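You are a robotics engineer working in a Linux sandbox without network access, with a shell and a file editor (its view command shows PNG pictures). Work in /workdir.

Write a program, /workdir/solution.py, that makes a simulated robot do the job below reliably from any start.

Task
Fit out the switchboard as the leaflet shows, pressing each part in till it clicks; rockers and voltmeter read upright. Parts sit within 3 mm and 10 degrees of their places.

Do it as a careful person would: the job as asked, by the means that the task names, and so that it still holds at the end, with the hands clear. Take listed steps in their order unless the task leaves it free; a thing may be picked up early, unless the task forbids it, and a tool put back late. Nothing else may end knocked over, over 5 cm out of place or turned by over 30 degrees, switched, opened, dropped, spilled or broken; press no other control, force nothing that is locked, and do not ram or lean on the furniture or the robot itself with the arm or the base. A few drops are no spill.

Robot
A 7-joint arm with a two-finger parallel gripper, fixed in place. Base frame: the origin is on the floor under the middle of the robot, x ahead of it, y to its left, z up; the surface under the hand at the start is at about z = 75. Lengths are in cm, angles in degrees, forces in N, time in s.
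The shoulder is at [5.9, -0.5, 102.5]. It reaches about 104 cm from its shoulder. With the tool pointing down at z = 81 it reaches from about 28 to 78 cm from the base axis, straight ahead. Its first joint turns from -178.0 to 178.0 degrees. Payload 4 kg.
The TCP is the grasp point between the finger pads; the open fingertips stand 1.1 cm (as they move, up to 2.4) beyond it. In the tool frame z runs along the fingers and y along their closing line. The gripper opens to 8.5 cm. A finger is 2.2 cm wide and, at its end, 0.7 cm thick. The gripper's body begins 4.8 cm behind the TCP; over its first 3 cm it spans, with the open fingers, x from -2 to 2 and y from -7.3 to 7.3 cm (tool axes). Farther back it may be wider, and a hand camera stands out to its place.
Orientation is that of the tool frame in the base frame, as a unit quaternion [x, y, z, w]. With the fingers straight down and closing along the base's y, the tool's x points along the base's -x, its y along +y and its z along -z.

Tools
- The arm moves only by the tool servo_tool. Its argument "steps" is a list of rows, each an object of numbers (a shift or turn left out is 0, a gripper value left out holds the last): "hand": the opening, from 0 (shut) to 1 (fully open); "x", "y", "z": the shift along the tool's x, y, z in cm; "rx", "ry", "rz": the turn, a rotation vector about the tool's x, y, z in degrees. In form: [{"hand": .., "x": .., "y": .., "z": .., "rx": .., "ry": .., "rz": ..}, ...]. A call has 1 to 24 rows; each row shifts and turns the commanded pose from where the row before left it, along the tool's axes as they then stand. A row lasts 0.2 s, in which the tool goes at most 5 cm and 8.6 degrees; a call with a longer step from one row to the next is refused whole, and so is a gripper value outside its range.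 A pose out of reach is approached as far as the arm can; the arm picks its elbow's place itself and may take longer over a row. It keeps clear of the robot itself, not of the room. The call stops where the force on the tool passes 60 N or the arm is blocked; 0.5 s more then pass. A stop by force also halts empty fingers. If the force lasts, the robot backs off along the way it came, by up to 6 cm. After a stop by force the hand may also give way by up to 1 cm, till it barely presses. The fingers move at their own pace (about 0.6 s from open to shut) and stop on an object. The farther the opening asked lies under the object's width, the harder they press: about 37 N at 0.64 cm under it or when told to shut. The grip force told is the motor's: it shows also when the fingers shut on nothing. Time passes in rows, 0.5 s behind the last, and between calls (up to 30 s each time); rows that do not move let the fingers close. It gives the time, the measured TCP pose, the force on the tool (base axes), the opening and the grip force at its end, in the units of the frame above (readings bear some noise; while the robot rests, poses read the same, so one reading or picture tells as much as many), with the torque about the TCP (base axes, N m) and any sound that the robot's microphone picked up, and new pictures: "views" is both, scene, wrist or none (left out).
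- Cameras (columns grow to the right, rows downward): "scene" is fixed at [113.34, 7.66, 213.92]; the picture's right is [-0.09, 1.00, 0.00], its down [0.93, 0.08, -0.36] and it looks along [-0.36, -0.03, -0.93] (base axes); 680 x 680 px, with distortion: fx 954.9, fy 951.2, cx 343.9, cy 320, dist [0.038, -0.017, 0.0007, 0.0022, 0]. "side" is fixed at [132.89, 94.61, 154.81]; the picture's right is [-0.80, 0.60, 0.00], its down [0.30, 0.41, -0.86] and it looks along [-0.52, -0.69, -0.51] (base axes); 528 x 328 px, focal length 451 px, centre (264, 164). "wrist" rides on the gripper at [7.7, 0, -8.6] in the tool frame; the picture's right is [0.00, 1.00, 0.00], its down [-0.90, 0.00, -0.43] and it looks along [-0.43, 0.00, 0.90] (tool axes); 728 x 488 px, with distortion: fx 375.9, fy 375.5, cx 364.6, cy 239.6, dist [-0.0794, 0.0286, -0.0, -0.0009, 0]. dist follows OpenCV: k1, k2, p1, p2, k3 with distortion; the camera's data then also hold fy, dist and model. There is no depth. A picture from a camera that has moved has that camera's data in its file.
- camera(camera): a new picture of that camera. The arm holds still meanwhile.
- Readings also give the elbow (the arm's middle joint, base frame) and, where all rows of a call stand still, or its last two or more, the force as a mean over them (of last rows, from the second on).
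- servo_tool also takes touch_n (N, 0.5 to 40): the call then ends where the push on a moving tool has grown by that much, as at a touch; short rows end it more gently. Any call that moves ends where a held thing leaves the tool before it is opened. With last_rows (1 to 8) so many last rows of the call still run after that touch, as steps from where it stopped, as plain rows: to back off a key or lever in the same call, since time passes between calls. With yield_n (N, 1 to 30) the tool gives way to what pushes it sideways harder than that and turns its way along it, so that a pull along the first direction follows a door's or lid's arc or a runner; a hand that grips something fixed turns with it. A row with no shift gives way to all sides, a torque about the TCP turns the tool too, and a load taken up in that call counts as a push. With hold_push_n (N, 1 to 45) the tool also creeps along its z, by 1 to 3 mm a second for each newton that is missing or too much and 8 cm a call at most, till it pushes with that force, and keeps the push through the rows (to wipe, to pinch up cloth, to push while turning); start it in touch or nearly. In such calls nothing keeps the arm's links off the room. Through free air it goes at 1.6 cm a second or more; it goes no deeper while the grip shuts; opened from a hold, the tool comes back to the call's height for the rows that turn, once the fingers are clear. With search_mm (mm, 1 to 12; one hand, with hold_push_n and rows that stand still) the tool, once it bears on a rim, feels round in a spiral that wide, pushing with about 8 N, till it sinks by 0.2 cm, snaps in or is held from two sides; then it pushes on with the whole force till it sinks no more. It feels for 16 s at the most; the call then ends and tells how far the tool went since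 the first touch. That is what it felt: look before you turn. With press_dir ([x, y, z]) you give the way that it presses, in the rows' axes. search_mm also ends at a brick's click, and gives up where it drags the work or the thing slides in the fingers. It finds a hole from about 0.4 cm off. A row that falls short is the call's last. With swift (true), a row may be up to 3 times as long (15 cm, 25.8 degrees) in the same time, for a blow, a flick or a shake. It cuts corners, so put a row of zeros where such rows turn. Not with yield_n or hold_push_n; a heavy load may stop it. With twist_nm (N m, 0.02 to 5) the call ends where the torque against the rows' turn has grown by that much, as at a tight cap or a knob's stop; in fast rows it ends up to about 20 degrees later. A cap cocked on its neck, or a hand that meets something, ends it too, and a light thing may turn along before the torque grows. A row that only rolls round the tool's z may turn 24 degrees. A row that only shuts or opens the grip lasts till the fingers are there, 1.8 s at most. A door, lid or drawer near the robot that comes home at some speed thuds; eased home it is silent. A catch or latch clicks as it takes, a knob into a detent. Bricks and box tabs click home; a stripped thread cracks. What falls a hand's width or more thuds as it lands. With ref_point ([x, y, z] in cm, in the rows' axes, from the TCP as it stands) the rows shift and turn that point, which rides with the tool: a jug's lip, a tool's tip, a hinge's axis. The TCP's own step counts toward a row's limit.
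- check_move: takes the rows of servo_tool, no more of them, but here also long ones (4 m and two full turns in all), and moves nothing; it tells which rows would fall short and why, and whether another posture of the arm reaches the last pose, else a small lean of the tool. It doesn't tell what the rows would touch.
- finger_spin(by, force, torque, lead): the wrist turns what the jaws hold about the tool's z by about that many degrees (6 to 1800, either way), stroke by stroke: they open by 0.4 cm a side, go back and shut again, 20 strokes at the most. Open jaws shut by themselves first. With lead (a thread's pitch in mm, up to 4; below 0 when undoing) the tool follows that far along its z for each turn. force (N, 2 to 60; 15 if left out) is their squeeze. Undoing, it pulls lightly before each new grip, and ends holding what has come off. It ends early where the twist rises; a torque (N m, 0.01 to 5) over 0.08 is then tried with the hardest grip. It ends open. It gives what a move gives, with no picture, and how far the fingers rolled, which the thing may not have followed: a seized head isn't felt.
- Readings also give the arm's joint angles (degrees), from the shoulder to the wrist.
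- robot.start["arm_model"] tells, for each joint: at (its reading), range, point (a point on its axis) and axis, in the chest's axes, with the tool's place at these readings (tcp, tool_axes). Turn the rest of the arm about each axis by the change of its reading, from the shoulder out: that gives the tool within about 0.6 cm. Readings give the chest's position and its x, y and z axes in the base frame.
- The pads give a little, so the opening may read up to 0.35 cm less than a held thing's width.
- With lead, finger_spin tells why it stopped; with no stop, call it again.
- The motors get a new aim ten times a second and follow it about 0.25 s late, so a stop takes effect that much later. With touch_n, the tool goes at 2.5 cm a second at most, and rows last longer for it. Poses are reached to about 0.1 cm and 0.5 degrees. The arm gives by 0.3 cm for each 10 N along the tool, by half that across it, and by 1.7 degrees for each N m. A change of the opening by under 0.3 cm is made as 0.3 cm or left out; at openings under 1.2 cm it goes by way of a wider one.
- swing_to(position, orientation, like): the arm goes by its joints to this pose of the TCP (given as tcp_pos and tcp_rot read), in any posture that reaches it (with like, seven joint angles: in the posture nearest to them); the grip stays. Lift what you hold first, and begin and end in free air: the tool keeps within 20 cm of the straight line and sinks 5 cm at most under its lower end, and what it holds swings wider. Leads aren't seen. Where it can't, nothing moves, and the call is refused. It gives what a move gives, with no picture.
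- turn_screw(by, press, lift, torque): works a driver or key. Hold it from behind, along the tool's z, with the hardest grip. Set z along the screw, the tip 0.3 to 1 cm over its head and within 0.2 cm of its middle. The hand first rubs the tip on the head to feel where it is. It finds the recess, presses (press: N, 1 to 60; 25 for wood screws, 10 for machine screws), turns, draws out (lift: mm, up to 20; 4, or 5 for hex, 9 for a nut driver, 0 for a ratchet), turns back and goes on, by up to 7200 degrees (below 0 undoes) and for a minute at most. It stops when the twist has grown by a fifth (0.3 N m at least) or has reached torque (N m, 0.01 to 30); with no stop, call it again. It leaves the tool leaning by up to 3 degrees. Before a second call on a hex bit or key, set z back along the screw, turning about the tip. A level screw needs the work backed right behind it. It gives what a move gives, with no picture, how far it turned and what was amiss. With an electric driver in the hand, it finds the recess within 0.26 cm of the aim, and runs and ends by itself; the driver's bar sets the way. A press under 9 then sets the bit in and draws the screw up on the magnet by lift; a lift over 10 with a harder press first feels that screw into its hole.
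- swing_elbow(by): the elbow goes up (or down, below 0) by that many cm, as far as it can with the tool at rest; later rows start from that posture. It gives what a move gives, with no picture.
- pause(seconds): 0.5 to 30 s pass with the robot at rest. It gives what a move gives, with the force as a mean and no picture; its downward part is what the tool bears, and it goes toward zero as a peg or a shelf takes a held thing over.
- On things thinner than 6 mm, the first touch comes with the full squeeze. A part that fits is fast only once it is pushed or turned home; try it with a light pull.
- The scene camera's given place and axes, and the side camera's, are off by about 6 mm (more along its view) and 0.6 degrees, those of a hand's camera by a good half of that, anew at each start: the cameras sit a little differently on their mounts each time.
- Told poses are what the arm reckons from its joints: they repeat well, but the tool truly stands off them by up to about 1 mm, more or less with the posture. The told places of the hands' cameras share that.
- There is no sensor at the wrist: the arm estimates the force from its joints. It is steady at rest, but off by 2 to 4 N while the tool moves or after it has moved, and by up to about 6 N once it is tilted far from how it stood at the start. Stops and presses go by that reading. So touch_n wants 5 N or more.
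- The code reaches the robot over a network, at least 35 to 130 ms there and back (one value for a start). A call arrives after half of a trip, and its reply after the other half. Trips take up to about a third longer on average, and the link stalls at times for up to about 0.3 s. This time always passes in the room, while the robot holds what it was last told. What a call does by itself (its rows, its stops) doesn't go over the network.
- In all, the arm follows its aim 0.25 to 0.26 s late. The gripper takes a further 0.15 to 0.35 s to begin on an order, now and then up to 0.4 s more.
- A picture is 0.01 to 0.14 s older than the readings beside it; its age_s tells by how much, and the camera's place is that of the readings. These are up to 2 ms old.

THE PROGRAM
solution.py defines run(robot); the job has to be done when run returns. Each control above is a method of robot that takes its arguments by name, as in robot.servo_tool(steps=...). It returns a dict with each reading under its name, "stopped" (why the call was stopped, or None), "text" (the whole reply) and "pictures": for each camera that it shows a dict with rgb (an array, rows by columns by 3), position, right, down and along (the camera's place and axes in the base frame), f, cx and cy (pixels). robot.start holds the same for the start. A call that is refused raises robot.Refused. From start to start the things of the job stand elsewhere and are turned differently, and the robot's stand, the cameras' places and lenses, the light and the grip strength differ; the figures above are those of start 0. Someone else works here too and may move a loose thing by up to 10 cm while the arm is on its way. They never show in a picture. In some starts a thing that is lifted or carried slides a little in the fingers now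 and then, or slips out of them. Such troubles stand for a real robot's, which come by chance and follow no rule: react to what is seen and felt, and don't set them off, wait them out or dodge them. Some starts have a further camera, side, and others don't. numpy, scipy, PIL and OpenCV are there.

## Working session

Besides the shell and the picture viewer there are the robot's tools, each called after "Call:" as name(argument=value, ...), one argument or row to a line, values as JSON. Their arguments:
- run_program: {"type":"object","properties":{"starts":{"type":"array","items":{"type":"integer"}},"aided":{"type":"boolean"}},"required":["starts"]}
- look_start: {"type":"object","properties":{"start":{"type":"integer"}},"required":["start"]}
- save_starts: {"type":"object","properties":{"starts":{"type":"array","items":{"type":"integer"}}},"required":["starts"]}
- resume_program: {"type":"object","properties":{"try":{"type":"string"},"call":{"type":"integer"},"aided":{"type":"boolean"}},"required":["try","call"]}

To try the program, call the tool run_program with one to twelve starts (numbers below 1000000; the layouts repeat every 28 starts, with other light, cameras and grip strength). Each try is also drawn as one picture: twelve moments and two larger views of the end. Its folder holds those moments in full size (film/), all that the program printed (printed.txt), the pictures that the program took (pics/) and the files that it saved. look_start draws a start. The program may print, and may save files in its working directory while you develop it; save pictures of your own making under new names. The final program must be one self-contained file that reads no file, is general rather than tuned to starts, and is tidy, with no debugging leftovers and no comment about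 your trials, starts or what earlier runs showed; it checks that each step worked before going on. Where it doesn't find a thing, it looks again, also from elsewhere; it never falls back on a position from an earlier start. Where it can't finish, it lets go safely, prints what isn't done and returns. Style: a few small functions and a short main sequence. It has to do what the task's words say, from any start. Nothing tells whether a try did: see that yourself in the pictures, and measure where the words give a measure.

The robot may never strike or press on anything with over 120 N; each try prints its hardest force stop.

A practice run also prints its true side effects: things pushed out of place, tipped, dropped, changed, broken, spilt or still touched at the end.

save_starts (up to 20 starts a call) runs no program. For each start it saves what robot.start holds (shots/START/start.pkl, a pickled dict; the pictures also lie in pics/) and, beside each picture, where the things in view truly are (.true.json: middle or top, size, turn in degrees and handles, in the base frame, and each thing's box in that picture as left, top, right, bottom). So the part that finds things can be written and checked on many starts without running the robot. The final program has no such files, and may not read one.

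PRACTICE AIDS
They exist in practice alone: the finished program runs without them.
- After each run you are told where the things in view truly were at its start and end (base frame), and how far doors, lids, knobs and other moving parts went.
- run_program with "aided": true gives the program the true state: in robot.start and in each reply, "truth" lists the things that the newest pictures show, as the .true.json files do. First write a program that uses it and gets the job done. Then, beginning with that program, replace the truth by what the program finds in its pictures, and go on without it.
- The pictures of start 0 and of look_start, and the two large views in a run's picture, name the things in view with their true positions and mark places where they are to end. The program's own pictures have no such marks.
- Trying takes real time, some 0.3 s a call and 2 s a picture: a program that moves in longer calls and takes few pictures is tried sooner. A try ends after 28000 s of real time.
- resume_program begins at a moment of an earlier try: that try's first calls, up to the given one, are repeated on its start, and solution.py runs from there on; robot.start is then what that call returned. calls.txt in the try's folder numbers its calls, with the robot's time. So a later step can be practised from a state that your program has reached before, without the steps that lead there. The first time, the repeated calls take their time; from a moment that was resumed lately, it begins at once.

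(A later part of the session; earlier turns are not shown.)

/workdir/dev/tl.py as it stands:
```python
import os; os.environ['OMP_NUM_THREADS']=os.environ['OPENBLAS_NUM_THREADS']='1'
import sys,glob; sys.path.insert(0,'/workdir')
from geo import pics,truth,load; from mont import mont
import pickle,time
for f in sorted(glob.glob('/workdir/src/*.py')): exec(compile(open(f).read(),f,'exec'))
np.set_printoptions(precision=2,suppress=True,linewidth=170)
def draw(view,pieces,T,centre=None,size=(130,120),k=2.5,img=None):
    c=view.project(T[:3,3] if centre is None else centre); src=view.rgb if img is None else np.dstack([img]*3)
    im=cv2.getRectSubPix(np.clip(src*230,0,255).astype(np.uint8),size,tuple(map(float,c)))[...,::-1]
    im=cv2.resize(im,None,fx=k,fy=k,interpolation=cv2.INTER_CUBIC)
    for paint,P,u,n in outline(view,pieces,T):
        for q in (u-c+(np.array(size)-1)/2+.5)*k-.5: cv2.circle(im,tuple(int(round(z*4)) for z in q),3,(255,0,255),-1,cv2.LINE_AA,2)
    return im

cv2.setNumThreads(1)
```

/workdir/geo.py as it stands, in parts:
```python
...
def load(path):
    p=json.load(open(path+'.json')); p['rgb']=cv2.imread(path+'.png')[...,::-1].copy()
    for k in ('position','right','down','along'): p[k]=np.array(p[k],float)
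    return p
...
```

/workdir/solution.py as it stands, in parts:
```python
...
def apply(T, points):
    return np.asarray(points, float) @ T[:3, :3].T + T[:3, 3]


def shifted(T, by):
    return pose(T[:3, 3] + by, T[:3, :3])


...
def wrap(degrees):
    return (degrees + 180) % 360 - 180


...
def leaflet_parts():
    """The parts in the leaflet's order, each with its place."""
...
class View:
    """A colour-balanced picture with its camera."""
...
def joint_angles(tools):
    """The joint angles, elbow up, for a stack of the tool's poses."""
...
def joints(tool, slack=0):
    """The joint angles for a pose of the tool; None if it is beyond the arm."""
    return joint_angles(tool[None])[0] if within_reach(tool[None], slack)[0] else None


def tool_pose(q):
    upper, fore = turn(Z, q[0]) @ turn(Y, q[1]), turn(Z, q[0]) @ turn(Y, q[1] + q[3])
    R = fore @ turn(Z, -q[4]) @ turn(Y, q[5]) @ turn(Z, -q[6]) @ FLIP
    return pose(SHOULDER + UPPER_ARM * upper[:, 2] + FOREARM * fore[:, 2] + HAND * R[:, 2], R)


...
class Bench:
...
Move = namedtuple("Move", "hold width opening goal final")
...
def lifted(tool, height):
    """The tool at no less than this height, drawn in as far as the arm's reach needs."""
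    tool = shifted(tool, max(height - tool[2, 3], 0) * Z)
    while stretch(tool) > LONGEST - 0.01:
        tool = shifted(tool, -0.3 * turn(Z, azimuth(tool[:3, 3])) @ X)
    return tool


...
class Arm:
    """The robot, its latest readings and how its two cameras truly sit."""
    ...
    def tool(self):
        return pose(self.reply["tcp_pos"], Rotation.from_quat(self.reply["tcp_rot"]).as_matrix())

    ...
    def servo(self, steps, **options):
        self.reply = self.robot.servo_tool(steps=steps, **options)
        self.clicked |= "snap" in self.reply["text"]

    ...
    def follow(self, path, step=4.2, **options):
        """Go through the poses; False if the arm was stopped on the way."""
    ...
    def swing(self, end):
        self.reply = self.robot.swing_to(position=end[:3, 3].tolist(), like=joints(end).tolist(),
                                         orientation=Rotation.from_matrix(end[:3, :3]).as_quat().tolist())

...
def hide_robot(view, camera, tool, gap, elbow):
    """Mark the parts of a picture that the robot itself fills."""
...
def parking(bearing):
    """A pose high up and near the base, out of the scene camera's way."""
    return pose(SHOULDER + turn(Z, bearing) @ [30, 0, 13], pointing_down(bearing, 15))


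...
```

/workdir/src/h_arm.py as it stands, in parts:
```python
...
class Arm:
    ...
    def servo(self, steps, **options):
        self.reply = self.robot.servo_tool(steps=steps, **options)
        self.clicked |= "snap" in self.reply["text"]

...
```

```bash
cd /workdir; awk '($1>=229 && $1<=247)||($1>=299 && $1<=325)||($1>=475 && $1<=490)||($1>=134 && $1<=153)' runs/009_start5/trace.txt | sed 's/servo_tool //; s/stopped in row//; s/the tool went since the first touch/went/' | cut -c1-190; grep -E "PLAN (11|23|31|51) " runs/009_start5/trace.txt | sed 's/.*pick/pick/'; echo;  awk '($1>=504 && $1<=517)||($1>=598 && $1<=603)' runs/009_start11/trace.txt | sed 's/servo_tool //' | cut -c1-190; grep "PLAN 62" runs/009_start11/trace.txt; python3 -c "
import pickle; d=pickle.load(open('shots/0/start.pkl','rb')); print([(j.get('range')) for j in d['arm_model']['joints']] if 'joints' in d['arm_model'] else d['arm_model']); print(d.keys())"
```

```text
 134.4    #70 n=11  p=[ 57.09 -48.35  85.  ] F=[-0.3 -0.6  0.1] gap=3.67 
 134.4 carried 13 sup 0.67 case 0.88 [ 0.12 -0.02  0.02] tilt 0/0 yaw 12/68
 135.5    #72 n=1  p=[ 56.92 -48.43  84.44] F=[0.  0.  0.5] gap=3.67 
 137.1    #73 n=5 {'touch_n': 7} p=[ 57.04 -48.41  82.19] F=[-0.9  1.4  1.8] gap=3.67 
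 139.3    #74 n=8 {'touch_n': 22} p=[ 57.04 -48.44  82.16] F=[-5.8  6.  13.8] gap=3.67 
 140.6    #75 n=3  p=[ 57.02 -48.37  83.81] F=[-0.3  1.5 -1.9] gap=3.67 
 141.4    #76 n=1  p=[ 57.07 -48.39  84.55] F=[-0.4  1.5 -2.5] gap=3.67 
 143.6    #77 n=6 {'touch_n': 7} p=[ 57.06 -48.44  82.2 ] F=[-0.5 -0.7  0.9] gap=3.67  6: the force on the tool changed by as much a
 146.0    #78 n=9 {'touch_n': 30} p=[ 57.04 -48.45  82.15] F=[-5.8  3.7 15.8] gap=3.67 
 147.3    #79 n=3  p=[ 56.96 -48.38  83.67] F=[-1.5  0.1 -2.6] gap=3.67 
 148.1    #80 n=1  p=[ 57.   -48.44  84.56] F=[-1.5 -0.6 -2. ] gap=3.67 
 149.9    #81 n=6 {'touch_n': 7} p=[ 57.1  -48.43  82.19] F=[-0.8 -0.2  2.7] gap=3.67 
 152.8    #82 n=11 {'touch_n': 38} p=[ 57.07 -48.45  81.99] F=[-7.   5.7 19.9] gap=3.67 heard: snap 
 229.1    #133 n=22  p=[ 42.31 -46.8   85.07] F=[-0.8  0.5 -0.8] gap=2.29 
 229.1 carried 25 sup 0.65 case 0.83 [0.11 0.01 0.19] tilt 0/1 yaw -33/-33
 230.3    #135 n=1  p=[ 42.33 -46.81  84.58] F=[-1.  1.  0.] gap=2.29 
 231.7    #136 n=5 {'touch_n': 7} p=[ 42.37 -46.77  83.86] F=[-1.4  1.4  0.2] gap=2.29  4: the force on the tool changed by as much a
 233.4    #137 n=4 {'touch_n': 7} p=[ 42.36 -46.76  82.47] F=[-1.6  3.1  2.1] gap=2.29  4: the force on the tool changed by as much a
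 234.2    #138 n=1 {'touch_n': 7} p=[ 42.37 -46.77  82.46] F=[-3.3  5.8  6.9] gap=2.29 
 236.4    #139 n=8 {'touch_n': 22} p=[ 42.37 -46.77  82.43] F=[-7.1 10.4 22.1] gap=2.29 
 237.7    #140 n=3  p=[ 42.36 -46.81  83.56] F=[-1.8  3.5 -1.5] gap=2.29 
 238.5    #141 n=1  p=[ 42.38 -46.96  84.86] F=[-1.  -1.1 -0.7] gap=2.29 
 240.1    #142 n=6 {'touch_n': 7} p=[ 42.44 -46.92  84.07] F=[-1.7  0.3  0.1] gap=2.29  4: the force on the tool changed by as much a
 241.3    #143 n=4 {'touch_n': 7} p=[ 42.42 -46.93  84.07] F=[-1.7  1.1 -0.5] gap=2.29  3: the force on the tool changed by as much a
 246.1    #144 n=5 {'hold_push_n': 20, 'search_mm': 5} p=[ 42.32 -46.73  82.34] F=[0.1 0.8 1.4] gap=2.29 went: [-0.11, 0.22, -1.74] heard: snap  5: it sank and bears again, or is held from t
 299.9    #176 n=22  p=[ 46.08 -49.04  85.03] F=[-1.4  0.6 -0.6] gap=2.31 
 299.9 carried 33 sup 0.32 case 0.82 [0.09 0.05 0.1 ] tilt 0/0 yaw -33/-33
 300.9    #178 n=1  p=[ 46.03 -49.18  84.42] F=[-0.8  0.  -0.3] gap=2.31 
 302.5    #179 n=6 {'touch_n': 7} p=[ 46.05 -49.15  83.52] F=[-1.5 -0.5 -0.8] gap=2.31  5: the force on the tool changed by as much a
 304.2    #180 n=4 {'touch_n': 7} p=[ 46.06 -49.17  82.21] F=[-1.6  0.1  0.8] gap=2.29  4: the force on the tool changed by as much a
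 305.6    #181 n=1 {'touch_n': 7} p=[ 46.04 -49.17  82.21] F=[-2.2  1.6  0.8] gap=2.29  1: the force on the tool changed by as much a
 307.8    #182 n=8 {'touch_n': 22} p=[ 46.05 -49.17  82.19] F=[-5.8  6.3 14.8] gap=2.29 
 309.2    #183 n=3  p=[ 46.09 -49.29  83.84] F=[-0.2  0.2 -2.4] gap=2.29 
 310.0    #184 n=1  p=[ 46.02 -49.13  84.37] F=[-0.4 -0.4 -2.1] gap=2.29 
 311.9    #185 n=5 {'touch_n': 7} p=[ 46.06 -49.16  82.2 ] F=[-2.4 -0.4 -0.1] gap=2.29  5: the force on the tool changed by as much a
 313.4    #186 n=1 {'touch_n': 7} p=[ 46.04 -49.16  82.2 ] F=[-2.5  0.  -0.3] gap=2.29  1: the force on the tool changed by as much a
 315.8    #187 n=9 {'touch_n': 30} p=[ 46.06 -49.17  82.17] F=[-7.4  7.3 18.7] gap=2.29 
 317.0    #188 n=3  p=[ 46.08 -49.2   83.5 ] F=[-3.2  2.2 -0.9] gap=2.29 
 317.9    #189 n=1  p=[ 46.08 -49.31  84.42] F=[ 0.   0.  -0.2] gap=2.29 
 319.5    #190 n=6 {'touch_n': 7} p=[ 46.03 -49.15  83.63] F=[-0.6  0.6 -0.5] gap=2.29  5: the force on the tool changed by as much a
 320.6    #191 n=4 {'touch_n': 7} p=[ 46.03 -49.15  83.61] F=[-0.1  0.9 -1.4] gap=2.29  2: the force on the tool changed by as much a
 323.6    #192 n=5 {'hold_push_n': 20, 'search_mm': 7} p=[ 46.04 -49.09  82.08] F=[-0.1  0.5  1. ] gap=2.29 went: [0.0, 0.06, -1.54] heard: snap  5: it sank and bears again, or is held from 
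 324.9    #193 n=1  p=[ 46.04 -49.09  82.07] F=[-0.2  0.4 -0.1] gap=3.19 
 475.4    #280 n=22  p=[ 53.65 -53.6   84.97] F=[-1.5 -0.5 -1.1] gap=2.31 
 475.4 carried 53 sup 0.41 case 0.69 [0.02 0.07 0.06] tilt 0/0 yaw -33/-32
 476.5    #282 n=1  p=[ 53.66 -53.75  84.34] F=[-1.1  0.2  0.2] gap=2.31 
 478.2    #283 n=5 {'touch_n': 7} p=[ 53.6  -53.63  82.1 ] F=[-0.4  1.2  2.3] gap=2.31 
 480.4    #284 n=8 {'touch_n': 22} p=[ 53.6  -53.63  82.08] F=[-3.9  5.3 15.6] gap=2.31 
 481.6    #285 n=3  p=[ 53.6  -53.63  83.67] F=[-0.2  0.4 -2. ] gap=2.31 
 482.5    #286 n=1  p=[ 53.68 -53.64  84.29] F=[-0.7  0.  -0.8] gap=2.31 
 484.0    #287 n=5 {'touch_n': 7} p=[ 53.64 -53.68  83.52] F=[-0.6 -0.2 -0.2] gap=2.31  4: the force on the tool changed by as much a
 485.2    #288 n=4 {'touch_n': 7} p=[ 53.64 -53.68  83.54] F=[-0.9  0.3  0.4] gap=2.31  3: the force on the tool changed by as much a
 488.6    #289 n=5 {'hold_push_n': 20, 'search_mm': 5} p=[ 53.61 -53.61  81.96] F=[ 0.4 -0.3  1.3] gap=2.29 went: [-0.04, 0.09, -1.59] heard: snap  5: it sank and bears again, or is held fro
 489.9    #290 n=1  p=[ 53.61 -53.6   81.95] F=[ 0.5 -0.5  0.7] gap=3.19 
pick [ 26.54 -75.02  80.68] place [ 57.01 -48.39  82.  ] cpu 1.1
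pick [  3.8  -48.84  80.01] place [ 42.36 -46.83  82.14] cpu 0.1
pick [  3.75 -48.85  79.73] place [ 46.07 -49.2   81.89] cpu 0.1
pick [  3.65 -49.09  79.71] place [ 53.64 -53.7   81.87] cpu 0.1

 504.6    #316 n=23  p=[ 31.3  -45.03  81.11] F=[-3.1 -0.7  1.8] gap=5.8 
 504.6 hover 63 sup 0.58 [0.14 0.08 0.05] tilt 82/82 yaw 30/30
 505.4    #318 n=1  p=[ 31.34 -45.09  80.54] F=[-3.2 -2.1  1.5] gap=5.8 
 507.0    #319 n=5 {'touch_n': 7} p=[ 31.22 -45.1   78.04] F=[-0.4 -1.7  2.7] gap=5.8 
 508.7    #320 n=1  p=[ 31.24 -45.1   78.13] F=[-1.5 -1.4  2.5] gap=4.39 
 509.8    #321 n=3  p=[ 31.25 -45.05  81.14] F=[-1.5 -2.2 -0.6] gap=4.39 
 514.0    #322 n=18  p=[ 34.15 -43.47  81.99] F=[ 0.2 -1.3  0.2] gap=4.39 
 514.0 carried 64 sup 0.59 case 0.00 [-0.07  0.06 -0.05] tilt 0/1 yaw 30/30
 516.0    #324 n=7 {'touch_n': 7} p=[ 34.73 -43.4   80.39] F=[ 0.  -1.5 -1.6] gap=4.39 stopped in row 7: the arm was blocked (upper arm on somethin
 516.0 SETBACK yellow rocker <run_path>.Setback: something is in the way on the mat
 598.9    #374 n=18  p=[ 34.35 -43.39  81.31] F=[ 1.1 -1.7 -1.2] gap=4.39 
 598.9 carried 77 sup 0.61 case 0.00 [-0.12 -0.05 -0.2 ] tilt 1/1 yaw 30/30
 602.0    #376 n=7 {'touch_n': 7} p=[ 34.89 -43.37  79.04] F=[-0.2 -1.2 -1. ] gap=4.39 stopped in row 7: the arm was blocked (upper arm on somethin
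 602.0 SETBACK yellow rocker <run_path>.Setback: something is in the way on the mat
 497.3 PLAN 62 yellow rocker mat Y w4.3+1.5 tilt 37>45 readable False tip [-0.04  0.    0.41] pick [ 31.3  -45.07  78.07] place [ 34.08 -43.48  78.77] cpu 0.2
{'at': [-11.91, 21.18, -48.91, 85.14, 16.02, 80.91, 142.42], 'range': [[-175.0, 175.0], [-126.0, 126.0], [-175.0, 175.0], [2.0, 145.0], [-175.0, 175.0], [-117.0, 117.0], [-175.0, 175.0]], 'point': [[6.0, 0.0, -12.84], [5.89, -0.53, 0.0], [13.2, -2.72, 19.62], [20.28, -3.79, 39.41], [36.24, 9.28, 36.3], [44.51, 15.67, 34.63], [44.51, 15.69, 17.88]], 'axis': [[0.0, 0.0, 1.0], [0.2064, 0.9785, 0.0], [-0.3536, 0.0746, -0.9324], [-0.5521, 0.7881, 0.2723], [-0.7824, -0.6025, 0.1576], [-0.6102, 0.7923, -0.0002], [-0.0004, -0.0001, 1.0]], 'slides': [False, False, False, False, False, False, False], 'tcp': [44.52, 15.69, 3.68], 'tool_axes': [[-1.0, -0.0004, -0.0004], [-0.0004, 1.0, 0.0001], [0.0004, 0.0001, -1.0]]}
dict_keys(['stopped', 'text', 'clock', 'tcp_pos', 'tcp_rot', 'contact_force', 'ft_torque', 'finger_gap', 'grasp_force', 'joint angles', 'elbow', 'chest position', 'chest axes', 'pictures', 'arm_model'])
```

```bash
cd /workdir; cat > dev/lg.py <<'EOF'
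exec(open('/workdir/dev/tl.py').read())
TN={'voltmeter':'round voltmeter','outlet':'black power outlet','cap':'red outlet cap','cover':'clear breaker cover'}
def openlog(run):
    return pickle.load(open(f'/workdir/runs/{run}/log.pkl','rb'))
def mkview(p):
    q=dict(p); q['rgb']=cv2.imdecode(p['rgb'],1); v=View(q,p['mount']); hide_robot(v,p['kind'],p['tool'],p['gap'],np.array(p['elbow'])); v.truth,v.tool,v.gap=p['truth'],p['tool'],p['gap']; return v
def mkb(e):
    d=e['bench']; b=Bench(leaflet_parts(),d['case'],d['leaflet'],d['holder'],d['boards'],d['spots'])
    for p,(w,r,s) in zip(b.parts,d['parts']): p.where,p.readable,p.seated=w,r,s
    return b
def true_of(part,T,views):
    ts=[t for v in views[::-1] for t in v.truth if t['name']==TN.get(part.name,part.name)]
    return min(ts,key=lambda t:norm(apply(T,part.middle)-t['centre'])) if ts else None
EOF
python3 - <<'EOF'
exec(open('/workdir/dev/lg.py').read())
L,P=openlog('009_start11')
for e in L:
    if e['tag']=='hover' and 255<e['t']<265:
        b=mkb(e); part=b.parts[e['part']]; m=Move(*e['move'])
        print(joints(part.where@m.hold),joints(m.goal@m.hold)); 
        open('/tmp/ab.txt','w').write(repr((joints(part.where@m.hold).round(1).tolist(),joints(m.goal@m.hold).round(1).tolist())))
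EOF
cat > /tmp/x.py <<EOF

def run(robot):
    arm = Arm(robot)
    qa, qb = [joints(shifted(tool_pose(np.array(q)), 14 * Z)) for q in $(cat /tmp/ab.txt)]
    def show(tag, q=None):
        r = arm.reply
        print(tag, r["clock"], np.array(r["joint angles"]).round(), np.array(r["elbow"]).round(), "model", joints(arm.tool, 20).round(), (r["stopped"] or "")[:40],
              "" if q is None else (arm.tool - tool_pose(q))[:3, 3].round(2))
    arm.follow([lifted(arm.tool, 113)]); arm.swing(parking(-40)); show("park")
    arm.follow([tool_pose(q) for q in np.linspace(joints(arm.tool), qa, 20)]); show("A", qa)
    arm.reply = robot.swing_elbow(by=30); show(" up", qa); print(arm.reply["text"][-200:])
    qs = np.linspace(qa, qb, 41)
    for k in range(4):
        arm.follow([tool_pose(q) for q in qs[10 * k + 1:10 * k + 11]]); show("plain", qs[10 * k + 10])
    arm.reply = robot.swing_elbow(by=30); show(" up", qb)
    qs = qs[::-1]
    for k in range(4):
        arm.follow([tool_pose(q) for q in qs[10 * k + 1:10 * k + 11]]); show("back", qs[10 * k + 10])
        arm.reply = robot.swing_elbow(by=30); show(" up", qs[10 * k + 10])
    arm.swing(tool_pose(qb)); show("swing", qb)
    arm.swing(tool_pose(qa)); show("swing", qa)
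    for d in ([3, 0, 0], [0, 0, -3], [-3, 8, 3], [0, -8, 0]):
        T = shifted(arm.tool, d); arm.follow([T]); e = [(arm.tool - T)[:3, 3].round(2)]
        arm.reply = robot.pause(seconds=0.5); e.append((arm.tool - T)[:3, 3].round(2))
        arm.reply = robot.pause(seconds=1); e.append((arm.tool - T)[:3, 3].round(2))
        arm.servo([{}]); e.append((arm.tool - T)[:3, 3].round(2))
        arm.follow([T]); e.append((arm.tool - T)[:3, 3].round(2))
        arm.follow([T]); e.append((arm.tool - T)[:3, 3].round(2))
        print(d, *e)
EOF
cat src/*.py | grep -v '^ *note(' > solution.py; echo "np.set_printoptions(suppress=True, linewidth=170)" >> solution.py; cat /tmp/x.py >> solution.py
```

```text
[-9.21 54.95  0.   76.22 40.85 40.46 90.7 ] [ -29.4    59.36    0.     90.21   57.21   65.36 -147.54]
```

Call:
run_program(
  starts=[11],
  aided=true,
)

```text
start 11: the program crashed; ended at 1 s after 2 calls; force stops 0; side effects: none; picture: runs/010_start11/film.png
truly, at the start (base frame, cm): switchboard case middle [62.4, -6.6, 77.3], turned 89.0 degrees; round voltmeter middle [59.5, -34.5, 77.4], turned -128.0 degrees; black power outlet middle [67.2, -29.7, 77.4], turned 97.0 degrees; red outlet cap middle [61.5, -23.1, 76.4], turned 93.0 degrees; green rocker middle [45.7, -22.9, 76.8], turned 131.0 degrees; white rocker middle [69.2, -24.6, 77.1], turned -69.0 degrees; blue rocker middle [46.6, -38.0, 77.1], turned -27.0 degrees; red rocker middle [57.9, -29.0, 77.5], turned 91.0 degrees; yellow rocker middle [54.1, -45.1, 77.1], turned -86.0 degrees; orange breaker middle [57.4, 25.3, 77.5], turned 90.0 degrees; orange breaker middle [57.3, 16.5, 77.5], turned 90.0 degrees; red breaker middle [57.3, 12.1, 77.5], turned 90.0 degrees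; red breaker middle [57.4, 29.7, 77.5], turned 90.0 degrees; blue breaker middle [57.3, 20.9, 77.5], turned 90.0 degrees; clear breaker cover middle [49.7, 22.5, 77.3], turned -80.0 degrees; switchboard leaflet middle [31.5, -7.5, 88.3], turned 90.0 degrees
truly, at the end (base frame, cm): switchboard case middle [62.4, -6.6, 77.3], turned 89.0 degrees; round voltmeter middle [59.5, -34.5, 77.4], turned -128.0 degrees; black power outlet middle [67.2, -29.7, 77.4], turned 97.0 degrees; red outlet cap middle [61.5, -23.1, 76.4], turned 93.0 degrees; green rocker middle [45.7, -22.9, 76.8], turned 131.0 degrees; white rocker middle [69.2, -24.6, 77.1], turned -69.0 degrees; blue rocker middle [46.6, -38.0, 77.1], turned -27.0 degrees; red rocker middle [57.9, -29.0, 77.5], turned 91.0 degrees; yellow rocker middle [54.1, -45.1, 77.1], turned -86.0 degrees; orange breaker middle [57.4, 25.3, 77.5], turned 90.0 degrees; orange breaker middle [57.3, 16.5, 77.5], turned 90.0 degrees; red breaker middle [57.3, 12.1, 77.5], turned 90.0 degrees; red breaker middle [57.4, 29.7, 77.5], turned 90.0 degrees; blue breaker middle [57.3, 20.9, 77.5], turned 90.0 degrees; clear breaker cover middle [49.7, 22.5, 77.3], turned -80.0 degrees; switchboard leaflet middle [31.5, -7.5, 88.3], turned 90.0 degrees
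Traceback (most recent call last):
  File "solution.py", line 1427, in run
    arm.follow([lifted(arm.tool, 113)]); arm.swing(parking(-40)); show("park")
                                         ~~~~~~~~~^^^^^^^^^^^^^^
  File "solution.py", line 1119, in swing
    self.reply = self.robot.swing_to(position=end[:3, 3].tolist(), like=joints(end).tolist(),
                 ~~~~~~~~~~~~~~~~~~~^^^^^^^^^^^^^^^^^^^^^^^^^^^^^^^^^^^^^^^^^^^^^^^^^^^^^^^^^
Refused: it found no way there; nothing moved
```

```bash
cd /workdir; python3 - <<'EOF'
s=open('/tmp/x.py').read()
s=s.replace('''arm.follow([lifted(arm.tool, 113)]); arm.swing(parking(-40)); show("park")''','''arm.follow([lifted(arm.tool, 113)]); show("start")
    q0 = joint_angles(arm.tool[None])[0]; q0[6] = arm.reply["joint angles"][6] + wrap(q0[6] - arm.reply["joint angles"][6])
    arm.follow([tool_pose(q) for q in np.linspace(q0, joints(parking(-40)), 40)]); show("park")
    arm.reply = robot.swing_elbow(by=30); show(" up")''').replace('joints(arm.tool, 20).round()','joint_angles(arm.tool[None])[0].round()')
s=s.replace('''    arm.swing(tool_pose(qb)); show("swing", qb)
    arm.swing(tool_pose(qa)); show("swing", qa)
''','')
open('/tmp/x.py','w').write(s)
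EOF
cat src/*.py | grep -v '^ *note(' > solution.py; echo "np.set_printoptions(suppress=True, linewidth=170)" >> solution.py; cat /tmp/x.py >> solution.py
```

```text
(no output)
```

Call:
run_program(
  starts=[11],
  aided=true,
)

```text
start 11: the program ran to its end; ended at 60 s after 42 calls; force stops 0; side effects: none; picture: runs/011_start11/film.png
truly, at the start (base frame, cm): switchboard case middle [62.4, -6.6, 77.3], turned 89.0 degrees; round voltmeter middle [59.5, -34.5, 77.4], turned -128.0 degrees; black power outlet middle [67.2, -29.7, 77.4], turned 97.0 degrees; red outlet cap middle [61.5, -23.1, 76.4], turned 93.0 degrees; green rocker middle [45.7, -22.9, 76.8], turned 131.0 degrees; white rocker middle [69.2, -24.6, 77.1], turned -69.0 degrees; blue rocker middle [46.6, -38.0, 77.1], turned -27.0 degrees; red rocker middle [57.9, -29.0, 77.5], turned 91.0 degrees; yellow rocker middle [54.1, -45.1, 77.1], turned -86.0 degrees; orange breaker middle [57.4, 25.3, 77.5], turned 90.0 degrees; orange breaker middle [57.3, 16.5, 77.5], turned 90.0 degrees; red breaker middle [57.3, 12.1, 77.5], turned 90.0 degrees; red breaker middle [57.4, 29.7, 77.5], turned 90.0 degrees; blue breaker middle [57.3, 20.9, 77.5], turned 90.0 degrees; clear breaker cover middle [49.7, 22.5, 77.3], turned -80.0 degrees; switchboard leaflet middle [31.5, -7.5, 88.3], turned 90.0 degrees
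truly, at the end (base frame, cm): switchboard case middle [62.4, -6.6, 77.3], turned 89.0 degrees; round voltmeter middle [59.5, -34.5, 77.4], turned -128.0 degrees; black power outlet middle [67.2, -29.7, 77.4], turned 97.0 degrees; red outlet cap middle [61.5, -23.1, 76.4], turned 93.0 degrees; green rocker middle [45.7, -22.9, 76.8], turned 131.0 degrees; white rocker middle [69.2, -24.6, 77.1], turned -69.0 degrees; blue rocker middle [46.6, -38.0, 77.1], turned -27.0 degrees; red rocker middle [57.9, -29.0, 77.5], turned 91.0 degrees; yellow rocker middle [54.1, -45.1, 77.1], turned -86.0 degrees; orange breaker middle [57.4, 25.3, 77.5], turned 90.0 degrees; orange breaker middle [57.3, 16.5, 77.5], turned 90.0 degrees; red breaker middle [57.3, 12.1, 77.5], turned 90.0 degrees; red breaker middle [57.4, 29.7, 77.5], turned 90.0 degrees; blue breaker middle [57.3, 20.9, 77.5], turned 90.0 degrees; clear breaker cover middle [49.7, 22.5, 77.3], turned -80.0 degrees; rocker board middle [58.5, -36.0, 75.4], turned 91.0 degrees
 11.8 [ -4.  44.  11.  70.  22.  52. 110.] [ 36.  -2. 132.] model [ -9.  44.   0.  70.  32.  55. 104.]  [-0.1   0.06 -0.23]
1, 52.3, 110.5]
elbow: [35.51, -2.41, 132.39]
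out of reach, approached as far as the arm can: row 1
chest position: [0.01, -0.0, 102.46]
chest axes: [[1.0, 0.0, 0.0], [0.0, 1.0, 0.0], [0.0, 0.0, 1.0]]
plain 14.2 [ 1. 46. 30. 75. 11. 53. 62.] [ 37.  -0. 131.] model [-14.  44.   0.  75.  37.  59.  45.]  [-0.07 -0.01 -0.05]
plain 16.3 [ 6. 51. 48. 80.  2. 55. 14.] [ 39.   2. 128.] model [-19.  44.   0.  79.  42.  65. -15.]  [ 0.04  0.02 -0.02]
plain 18.5 [  9.  60.  68.  86. -11.  56. -29.] [ 42.   5. 123.] model [-24.  44.   0.  85.  47.  69. -75.]  [-0.01 -0.02  0.07]
plain 20.6 [  9.  73.  85.  91. -24.  60. -71.] [ 46.   5. 114.] model [ -29.   45.    0.   89.   52.   75. -134.]  [ 0.08 -0.06 -0.01]
 up 23.9 [ -16.   46.   23.   90.   40.   65. -124.] [ 35.  -9. 132.] model [ -29.   44.    0.   90.   53.   75. -134.]  [-0.    0.   -0.03]
back 26.0 [-22.  44.   5.  84.  44.  68. -72.] [ 33. -11. 132.] model [-24.  45.   0.  84.  47.  70. -74.]  [ 0.08 -0.04 -0.03]
 up 26.9 [-22.  44.   5.  84.  44.  68. -72.] [ 33. -11. 132.] model [-24.  44.   0.  84.  47.  70. -74.]  [-0.02 -0.03  0.01]
back 29.0 [-24.  45.  -9.  79.  48.  68. -18.] [ 33. -13. 132.] model [-19.  44.   0.  79.  42.  65. -14.]  [ 0.02  0.01 -0.02]
 up 29.9 [-24.  45.  -9.  79.  48.  68. -18.] [ 33. -13. 132.] model [-19.  44.   0.  80.  42.  65. -14.]  [0.02 0.03 0.02]
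back 32.0 [-26.  47. -23.  74.  54.  68.  36.] [ 33. -14. 131.] model [-14.  44.   0.  74.  37.  60.  45.]  [ 0.05 -0.03 -0.07]
 up 33.1 [-24.  46. -18.  74.  50.  66.  38.] [ 33. -13. 132.] model [-14.  44.   0.  74.  37.  60.  45.]  [ 0.05 -0.01 -0.03]
back 35.5 [-24.  48. -30.  69.  55.  64.  92.] [ 34. -13. 131.] model [ -9.  44.   0.  70.  31.  54. 105.]  [-0.05 -0.04 -0.  ]
 up 37.0 [-15.  45. -11.  69.  40.  57. 100.] [ 34.  -8. 132.] model [ -9.  44.   0.  70.  31.  54. 105.]  [ 0.02 -0.05  0.03]
[3, 0, 0] [-0.03  0.04  0.02] [-0.05  0.07  0.02] [-0.05  0.07  0.01] [-0.05  0.07  0.01] [-0.03 -0.07  0.  ] [0.03 0.04 0.02]
[0, 0, -3] [ 0.06 -0.04  0.2 ] [-0.01 -0.01  0.01] [-0.01 -0.01  0.  ] [-0.01 -0.01  0.  ] [-0.01 -0.01  0.  ] [-0.01  0.    0.  ]
[-3, 8, 3] [ 0.   -0.03  0.04] [-0.01 -0.02 -0.07] [-0.01 -0.02 -0.06] [-0.01 -0.03 -0.06] [-0.01 -0.01  0.06] [-0.02 -0.01 -0.04]
[0, -8, 0] [ 0.06  0.03 -0.05] [0.02 0.04 0.03] [0.02 0.04 0.02] [0.02 0.04 0.02] [0.02 0.04 0.02] [-0.04 -0.07 -0.01]
```

```bash
cd /workdir; ls; ls src dev runs; wc -l src/*.py dev/tail.py; cat mk.sh; cat src/a_head.py src/b_parts.py
```

```text
__pycache__
dev
geo.py
mk.sh
mont.py
pics
runs
shots
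solution.py
src
start0
v
dev:
base.py
base2.py
cal0.npy
dims.py
e1.py
e2.py
e3.py
ed.py
fitcase.py
fitdims.py
grip_overlay.py
lg.py
srch.py
t1.py
t2.py
t3.py
t4.py
t5.py
t6.py
t7.py
tail.py
tl.py

runs:
003_start0
004_start0
005_start4
006_start11
006_start13
006_start24
006_start27
006_start5
006_start6
009_start0
009_start11
009_start5
010_start11
011_start11

src:
a_head.py
b_parts.py
c_see.py
d_find.py
e_body.py
f_bench.py
g_plan.py
h_arm.py
i_job.py
   83 src/a_head.py
  106 src/b_parts.py
  211 src/c_see.py
  285 src/d_find.py
   89 src/e_body.py
  100 src/f_bench.py
  184 src/g_plan.py
  106 src/h_arm.py
  255 src/i_job.py
  112 dev/tail.py
 1531 total
#!/bin/sh
# dev build: sources + logging tail;  "final": sources only, without the note() hooks
cd /workdir
if [ "$1" = final ]; then cat src/*.py | grep -v '^ *note(' > solution.py; else cat src/*.py dev/tail.py $2 > solution.py; fi
python3 -m py_compile solution.py && wc -l solution.py
"""Fit out the pontoon switchboard as its leaflet shows.

Each part is found by fitting its shape to hand-camera pictures, stood up on a
free spot of the mat if it lies, set over its place and pressed in till it clicks.
Lengths are in cm and angles in degrees; a pose is a 4 x 4 matrix in the base frame.
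"""
import heapq
import itertools
import math
from collections import namedtuple
from dataclasses import dataclass, field
from functools import lru_cache

import cv2
import numpy as np
from numpy.linalg import inv, norm
from scipy.spatial.transform import Rotation

# ---------------------------------------------------------------- geometry

X, Y, Z = np.eye(3)


def unit(v):
    return np.asarray(v, float) / norm(v)


def turn(axis, degrees):
    return cv2.Rodrigues(math.radians(degrees) * np.asarray(axis, float))[0]


def pose(place=(0, 0, 0), axes=np.eye(3)):
    T = np.eye(4)
    T[:3, :3], T[:3, 3] = axes, place
    return T


def apply(T, points):
    return np.asarray(points, float) @ T[:3, :3].T + T[:3, 3]


def shifted(T, by):
    return pose(T[:3, 3] + by, T[:3, :3])


def twisted(T, twist):
    """T moved by a shift and a rotation vector (radians) about its own origin."""
    return pose(T[:3, 3] + twist[:3], cv2.Rodrigues(twist[3:])[0] @ T[:3, :3])


def rotation_vector(R):
    return Rotation.from_matrix(R).as_rotvec(degrees=True)


def angle(a, b):
    return math.degrees(math.acos(np.clip(unit(a) @ unit(b), -1, 1)))


def heading(v):
    return math.degrees(math.atan2(v[1], v[0]))


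def wrap(degrees):
    return (degrees + 180) % 360 - 180


def facing(direction):
    """The shortest turn that takes the z axis to this direction."""
    return turn(unit(np.cross(Z, direction) + 1e-9 * X), angle(Z, direction))


def slab(width, length, *heights, at=(0, 0)):
    """Corners of a rectangle at each of the heights."""
    return np.array([(at[0] + a * width / 2, at[1] + b * length / 2, z)
                     for z in heights for a in (-1, 1) for b in (-1, 1)], float)


def disc(diameter, *heights, at=(0, 0)):
    """Points on a circle at each of the heights."""
    a = np.linspace(0, 2 * np.pi, 32, endpoint=False)
    return np.vstack([np.c_[at[0] + diameter / 2 * np.cos(a), at[1] + diameter / 2 * np.sin(a), 0 * a + z]
                      for z in heights])


# ---------------------------------------------------------------- the things of the job

TABLE, BOARD_TOP, HOLDER_TOP, PANEL = 75.0, 75.9, 77.35, 79.0
PITCH, ROCKER_ROW, BREAKER_ROW, ROUND_ROW = 4.4, 0.4, -6.4, 6.8    # places on the panel; its +y reads as up
LEAFLET_LEAN = turn(X, 63)
BUTTON = np.array([0, 0.55, 1.87])    # the dark button on a breaker

# A shape is a list of convex pieces, each a paint (None if it hardly shows) and its corners.
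CASE = ([("light", np.vstack([disc(2, 0, at=(x, y)) for x in (-11.5, 11.5) for y in (-9.5, 9.5)]))]
        + [("dark", disc(2.96, 0.001, at=(x, ROUND_ROW))) for x in (-5, 5)]
        + [("dark", slab(2.12, 3.67, 0.001, at=(k * PITCH, ROCKER_ROW))) for k in range(-2, 3)]
        + [("dark", slab(0.76, 2.06, 0.001, at=(k * PITCH, BREAKER_ROW))) for k in range(-2, 3)])
LEAFLET = [("white", slab(42, 29.7, 0, 0.01, at=(0, 14.85)) @ LEAFLET_LEAN.T)]


# A way to take a part: the line the fingers close along, the width there, the points that the pads
# can bear on, and whether it will do to press the part in.
Grip = namedtuple("Grip", "axis width zone firm")


@dataclass(eq=False)
class Part:
    """A part's own origin lies where it comes to bear, and its z points out of its seat."""
    name: str
    kind: str
    pieces: list
    grips: list
    lying: list              # the directions in it that can point up while it lies on its side
    seat: tuple              # on the panel
    spins: tuple             # the turns about its z in which it may be seated
    where: np.ndarray = None
    readable: bool = True    # False while it is not known which way up it reads
    seated: bool = False

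    @property
    def corners(self):
        return np.vstack([corners for _, corners in self.pieces])

    @property
    def middle(self):
        return (self.corners.min(0) + self.corners.max(0)) / 2

    @property
    def centre(self):
        return apply(self.where, self.middle)

    @property
    def head(self):
        """The pieces that still show when it stands in a hole."""
        return [(paint, np.maximum(c, [-99, -99, 0])) for paint, c in self.pieces if c[:, 2].max() > 0]


def face(low, high):
    """Points spread evenly between two corners."""
    return np.array(list(itertools.product(*[np.unique(np.linspace(a, b, 7)) for a, b in zip(low, high)])))


def tipped(tilt, spins):
    return [turn(Z, spin) @ turn(Y, tilt) @ Z for spin in spins]


def round_part(name, pieces, lying, seat, spins):
    corners = np.vstack([c for _, c in pieces])
    low, (radius, _, top) = corners[:, 2].min(), corners.max(0)
    rim = face((0, -0.2, 0.1), (0, 0.2, top - 0.05))
    grips = [Grip(turn(Z, a) @ X, 2 * radius, rim @ turn(Z, a).T, True) for a in range(0, 180, 15)]
    grips.append(Grip(Z, top - low, face((-0.9, -0.9, 0), (0.9, 0.9, 0)) + (top + low) / 2 * Z, False))
    return Part(name, name, pieces, grips, tipped(lying, range(0, 360, 15)), seat, spins)


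def rocker(colour, slot):
    paddle = np.vstack([slab(2.25, 3.95, 0.34), slab(2.25, 0, 1.05, at=(0, -1.97)), slab(2.25, 0.7, 1.5, at=(0, 1.62))])
    pieces = [("black", slab(2.1, 3.56, -1.78, 0)), (colour, slab(2.5, 4.36, 0, 0.34)), (colour, paddle)]
    grips = [Grip(X, 2.4, face((0, -1, 0.3), (0, 1, 1.25)), True),
             Grip(Y, 4.3, face((-1.05, 0, 0), (1.05, 0, 0.9)), True),
             Grip(Z, 3.2, face((-1, -0.4, -0.15), (1, 1.7, -0.15)), False)]
    return Part(f"{colour} rocker", "rocker", pieces, grips, tipped(82, (0, 180)), (slot * PITCH, ROCKER_ROW, 0), (0,))


def breaker(colour, slot):
    grips = [Grip(X, 0.7, face((0, -0.95, 0.5), (0, 0.95, 1.8)), True), Grip(Y, 2.0, face((-0.3, 0, 0.5), (0.3, 0, 1.8)), True)]
    pieces = [("dark", BUTTON + disc(0.42, 0)), (colour, slab(0.7, 2, -1.45, 1.85))]
    return Part(f"{colour} breaker", "breaker", pieces, grips, tipped(90, (0, 180)), (slot * PITCH, BREAKER_ROW, 0), (0, 180))


def cover():
    grips = [Grip(Y, 3.8, face((x - 1, 0, 1), (x + 1, 0, 2.7)), x == 0) for x in (0, -2, 2, -4, 4)]
    pieces = [(None, np.vstack([slab(23.3, 3.8, 0, 2.8), slab(8, 3.8, 0, 2.8)])), ("smoke", slab(23.3, 3.8, 2.81))]
    return Part("cover", "cover", pieces, grips, [], (0, BREAKER_ROW, 0), (0, 180))


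def leaflet_parts():
    """The parts in the leaflet's order, each with its place."""
    any_spin, body = tuple(range(0, 360, 15)), ("black", disc(2.86, -1.76, 0))
    dial = [body, ("metal", disc(3.7, 0, 1.2)), ("white", disc(3.5, 1.21))]
    return [round_part("voltmeter", dial, 76, (-5, ROUND_ROW, 0), (0,)),
            round_part("outlet", [body, ("black", disc(3.68, 0, 1.2))], 76, (5, ROUND_ROW, 0), any_spin),
            round_part("cap", [("red", disc(2.05, -0.85, 0)), ("red", disc(3.28, 0, 1.02))], 54, (5, ROUND_ROW, 1.2), any_spin),
            *[rocker(colour, k - 2) for k, colour in enumerate(["green", "white", "blue", "red", "yellow"])],
            *[breaker(colour, k - 2) for k, colour in enumerate(["orange", "orange", "red", "red", "blue"])],
            cover()]


def one_of(kind):
    return next(part for part in leaflet_parts() if part.kind == kind)
```

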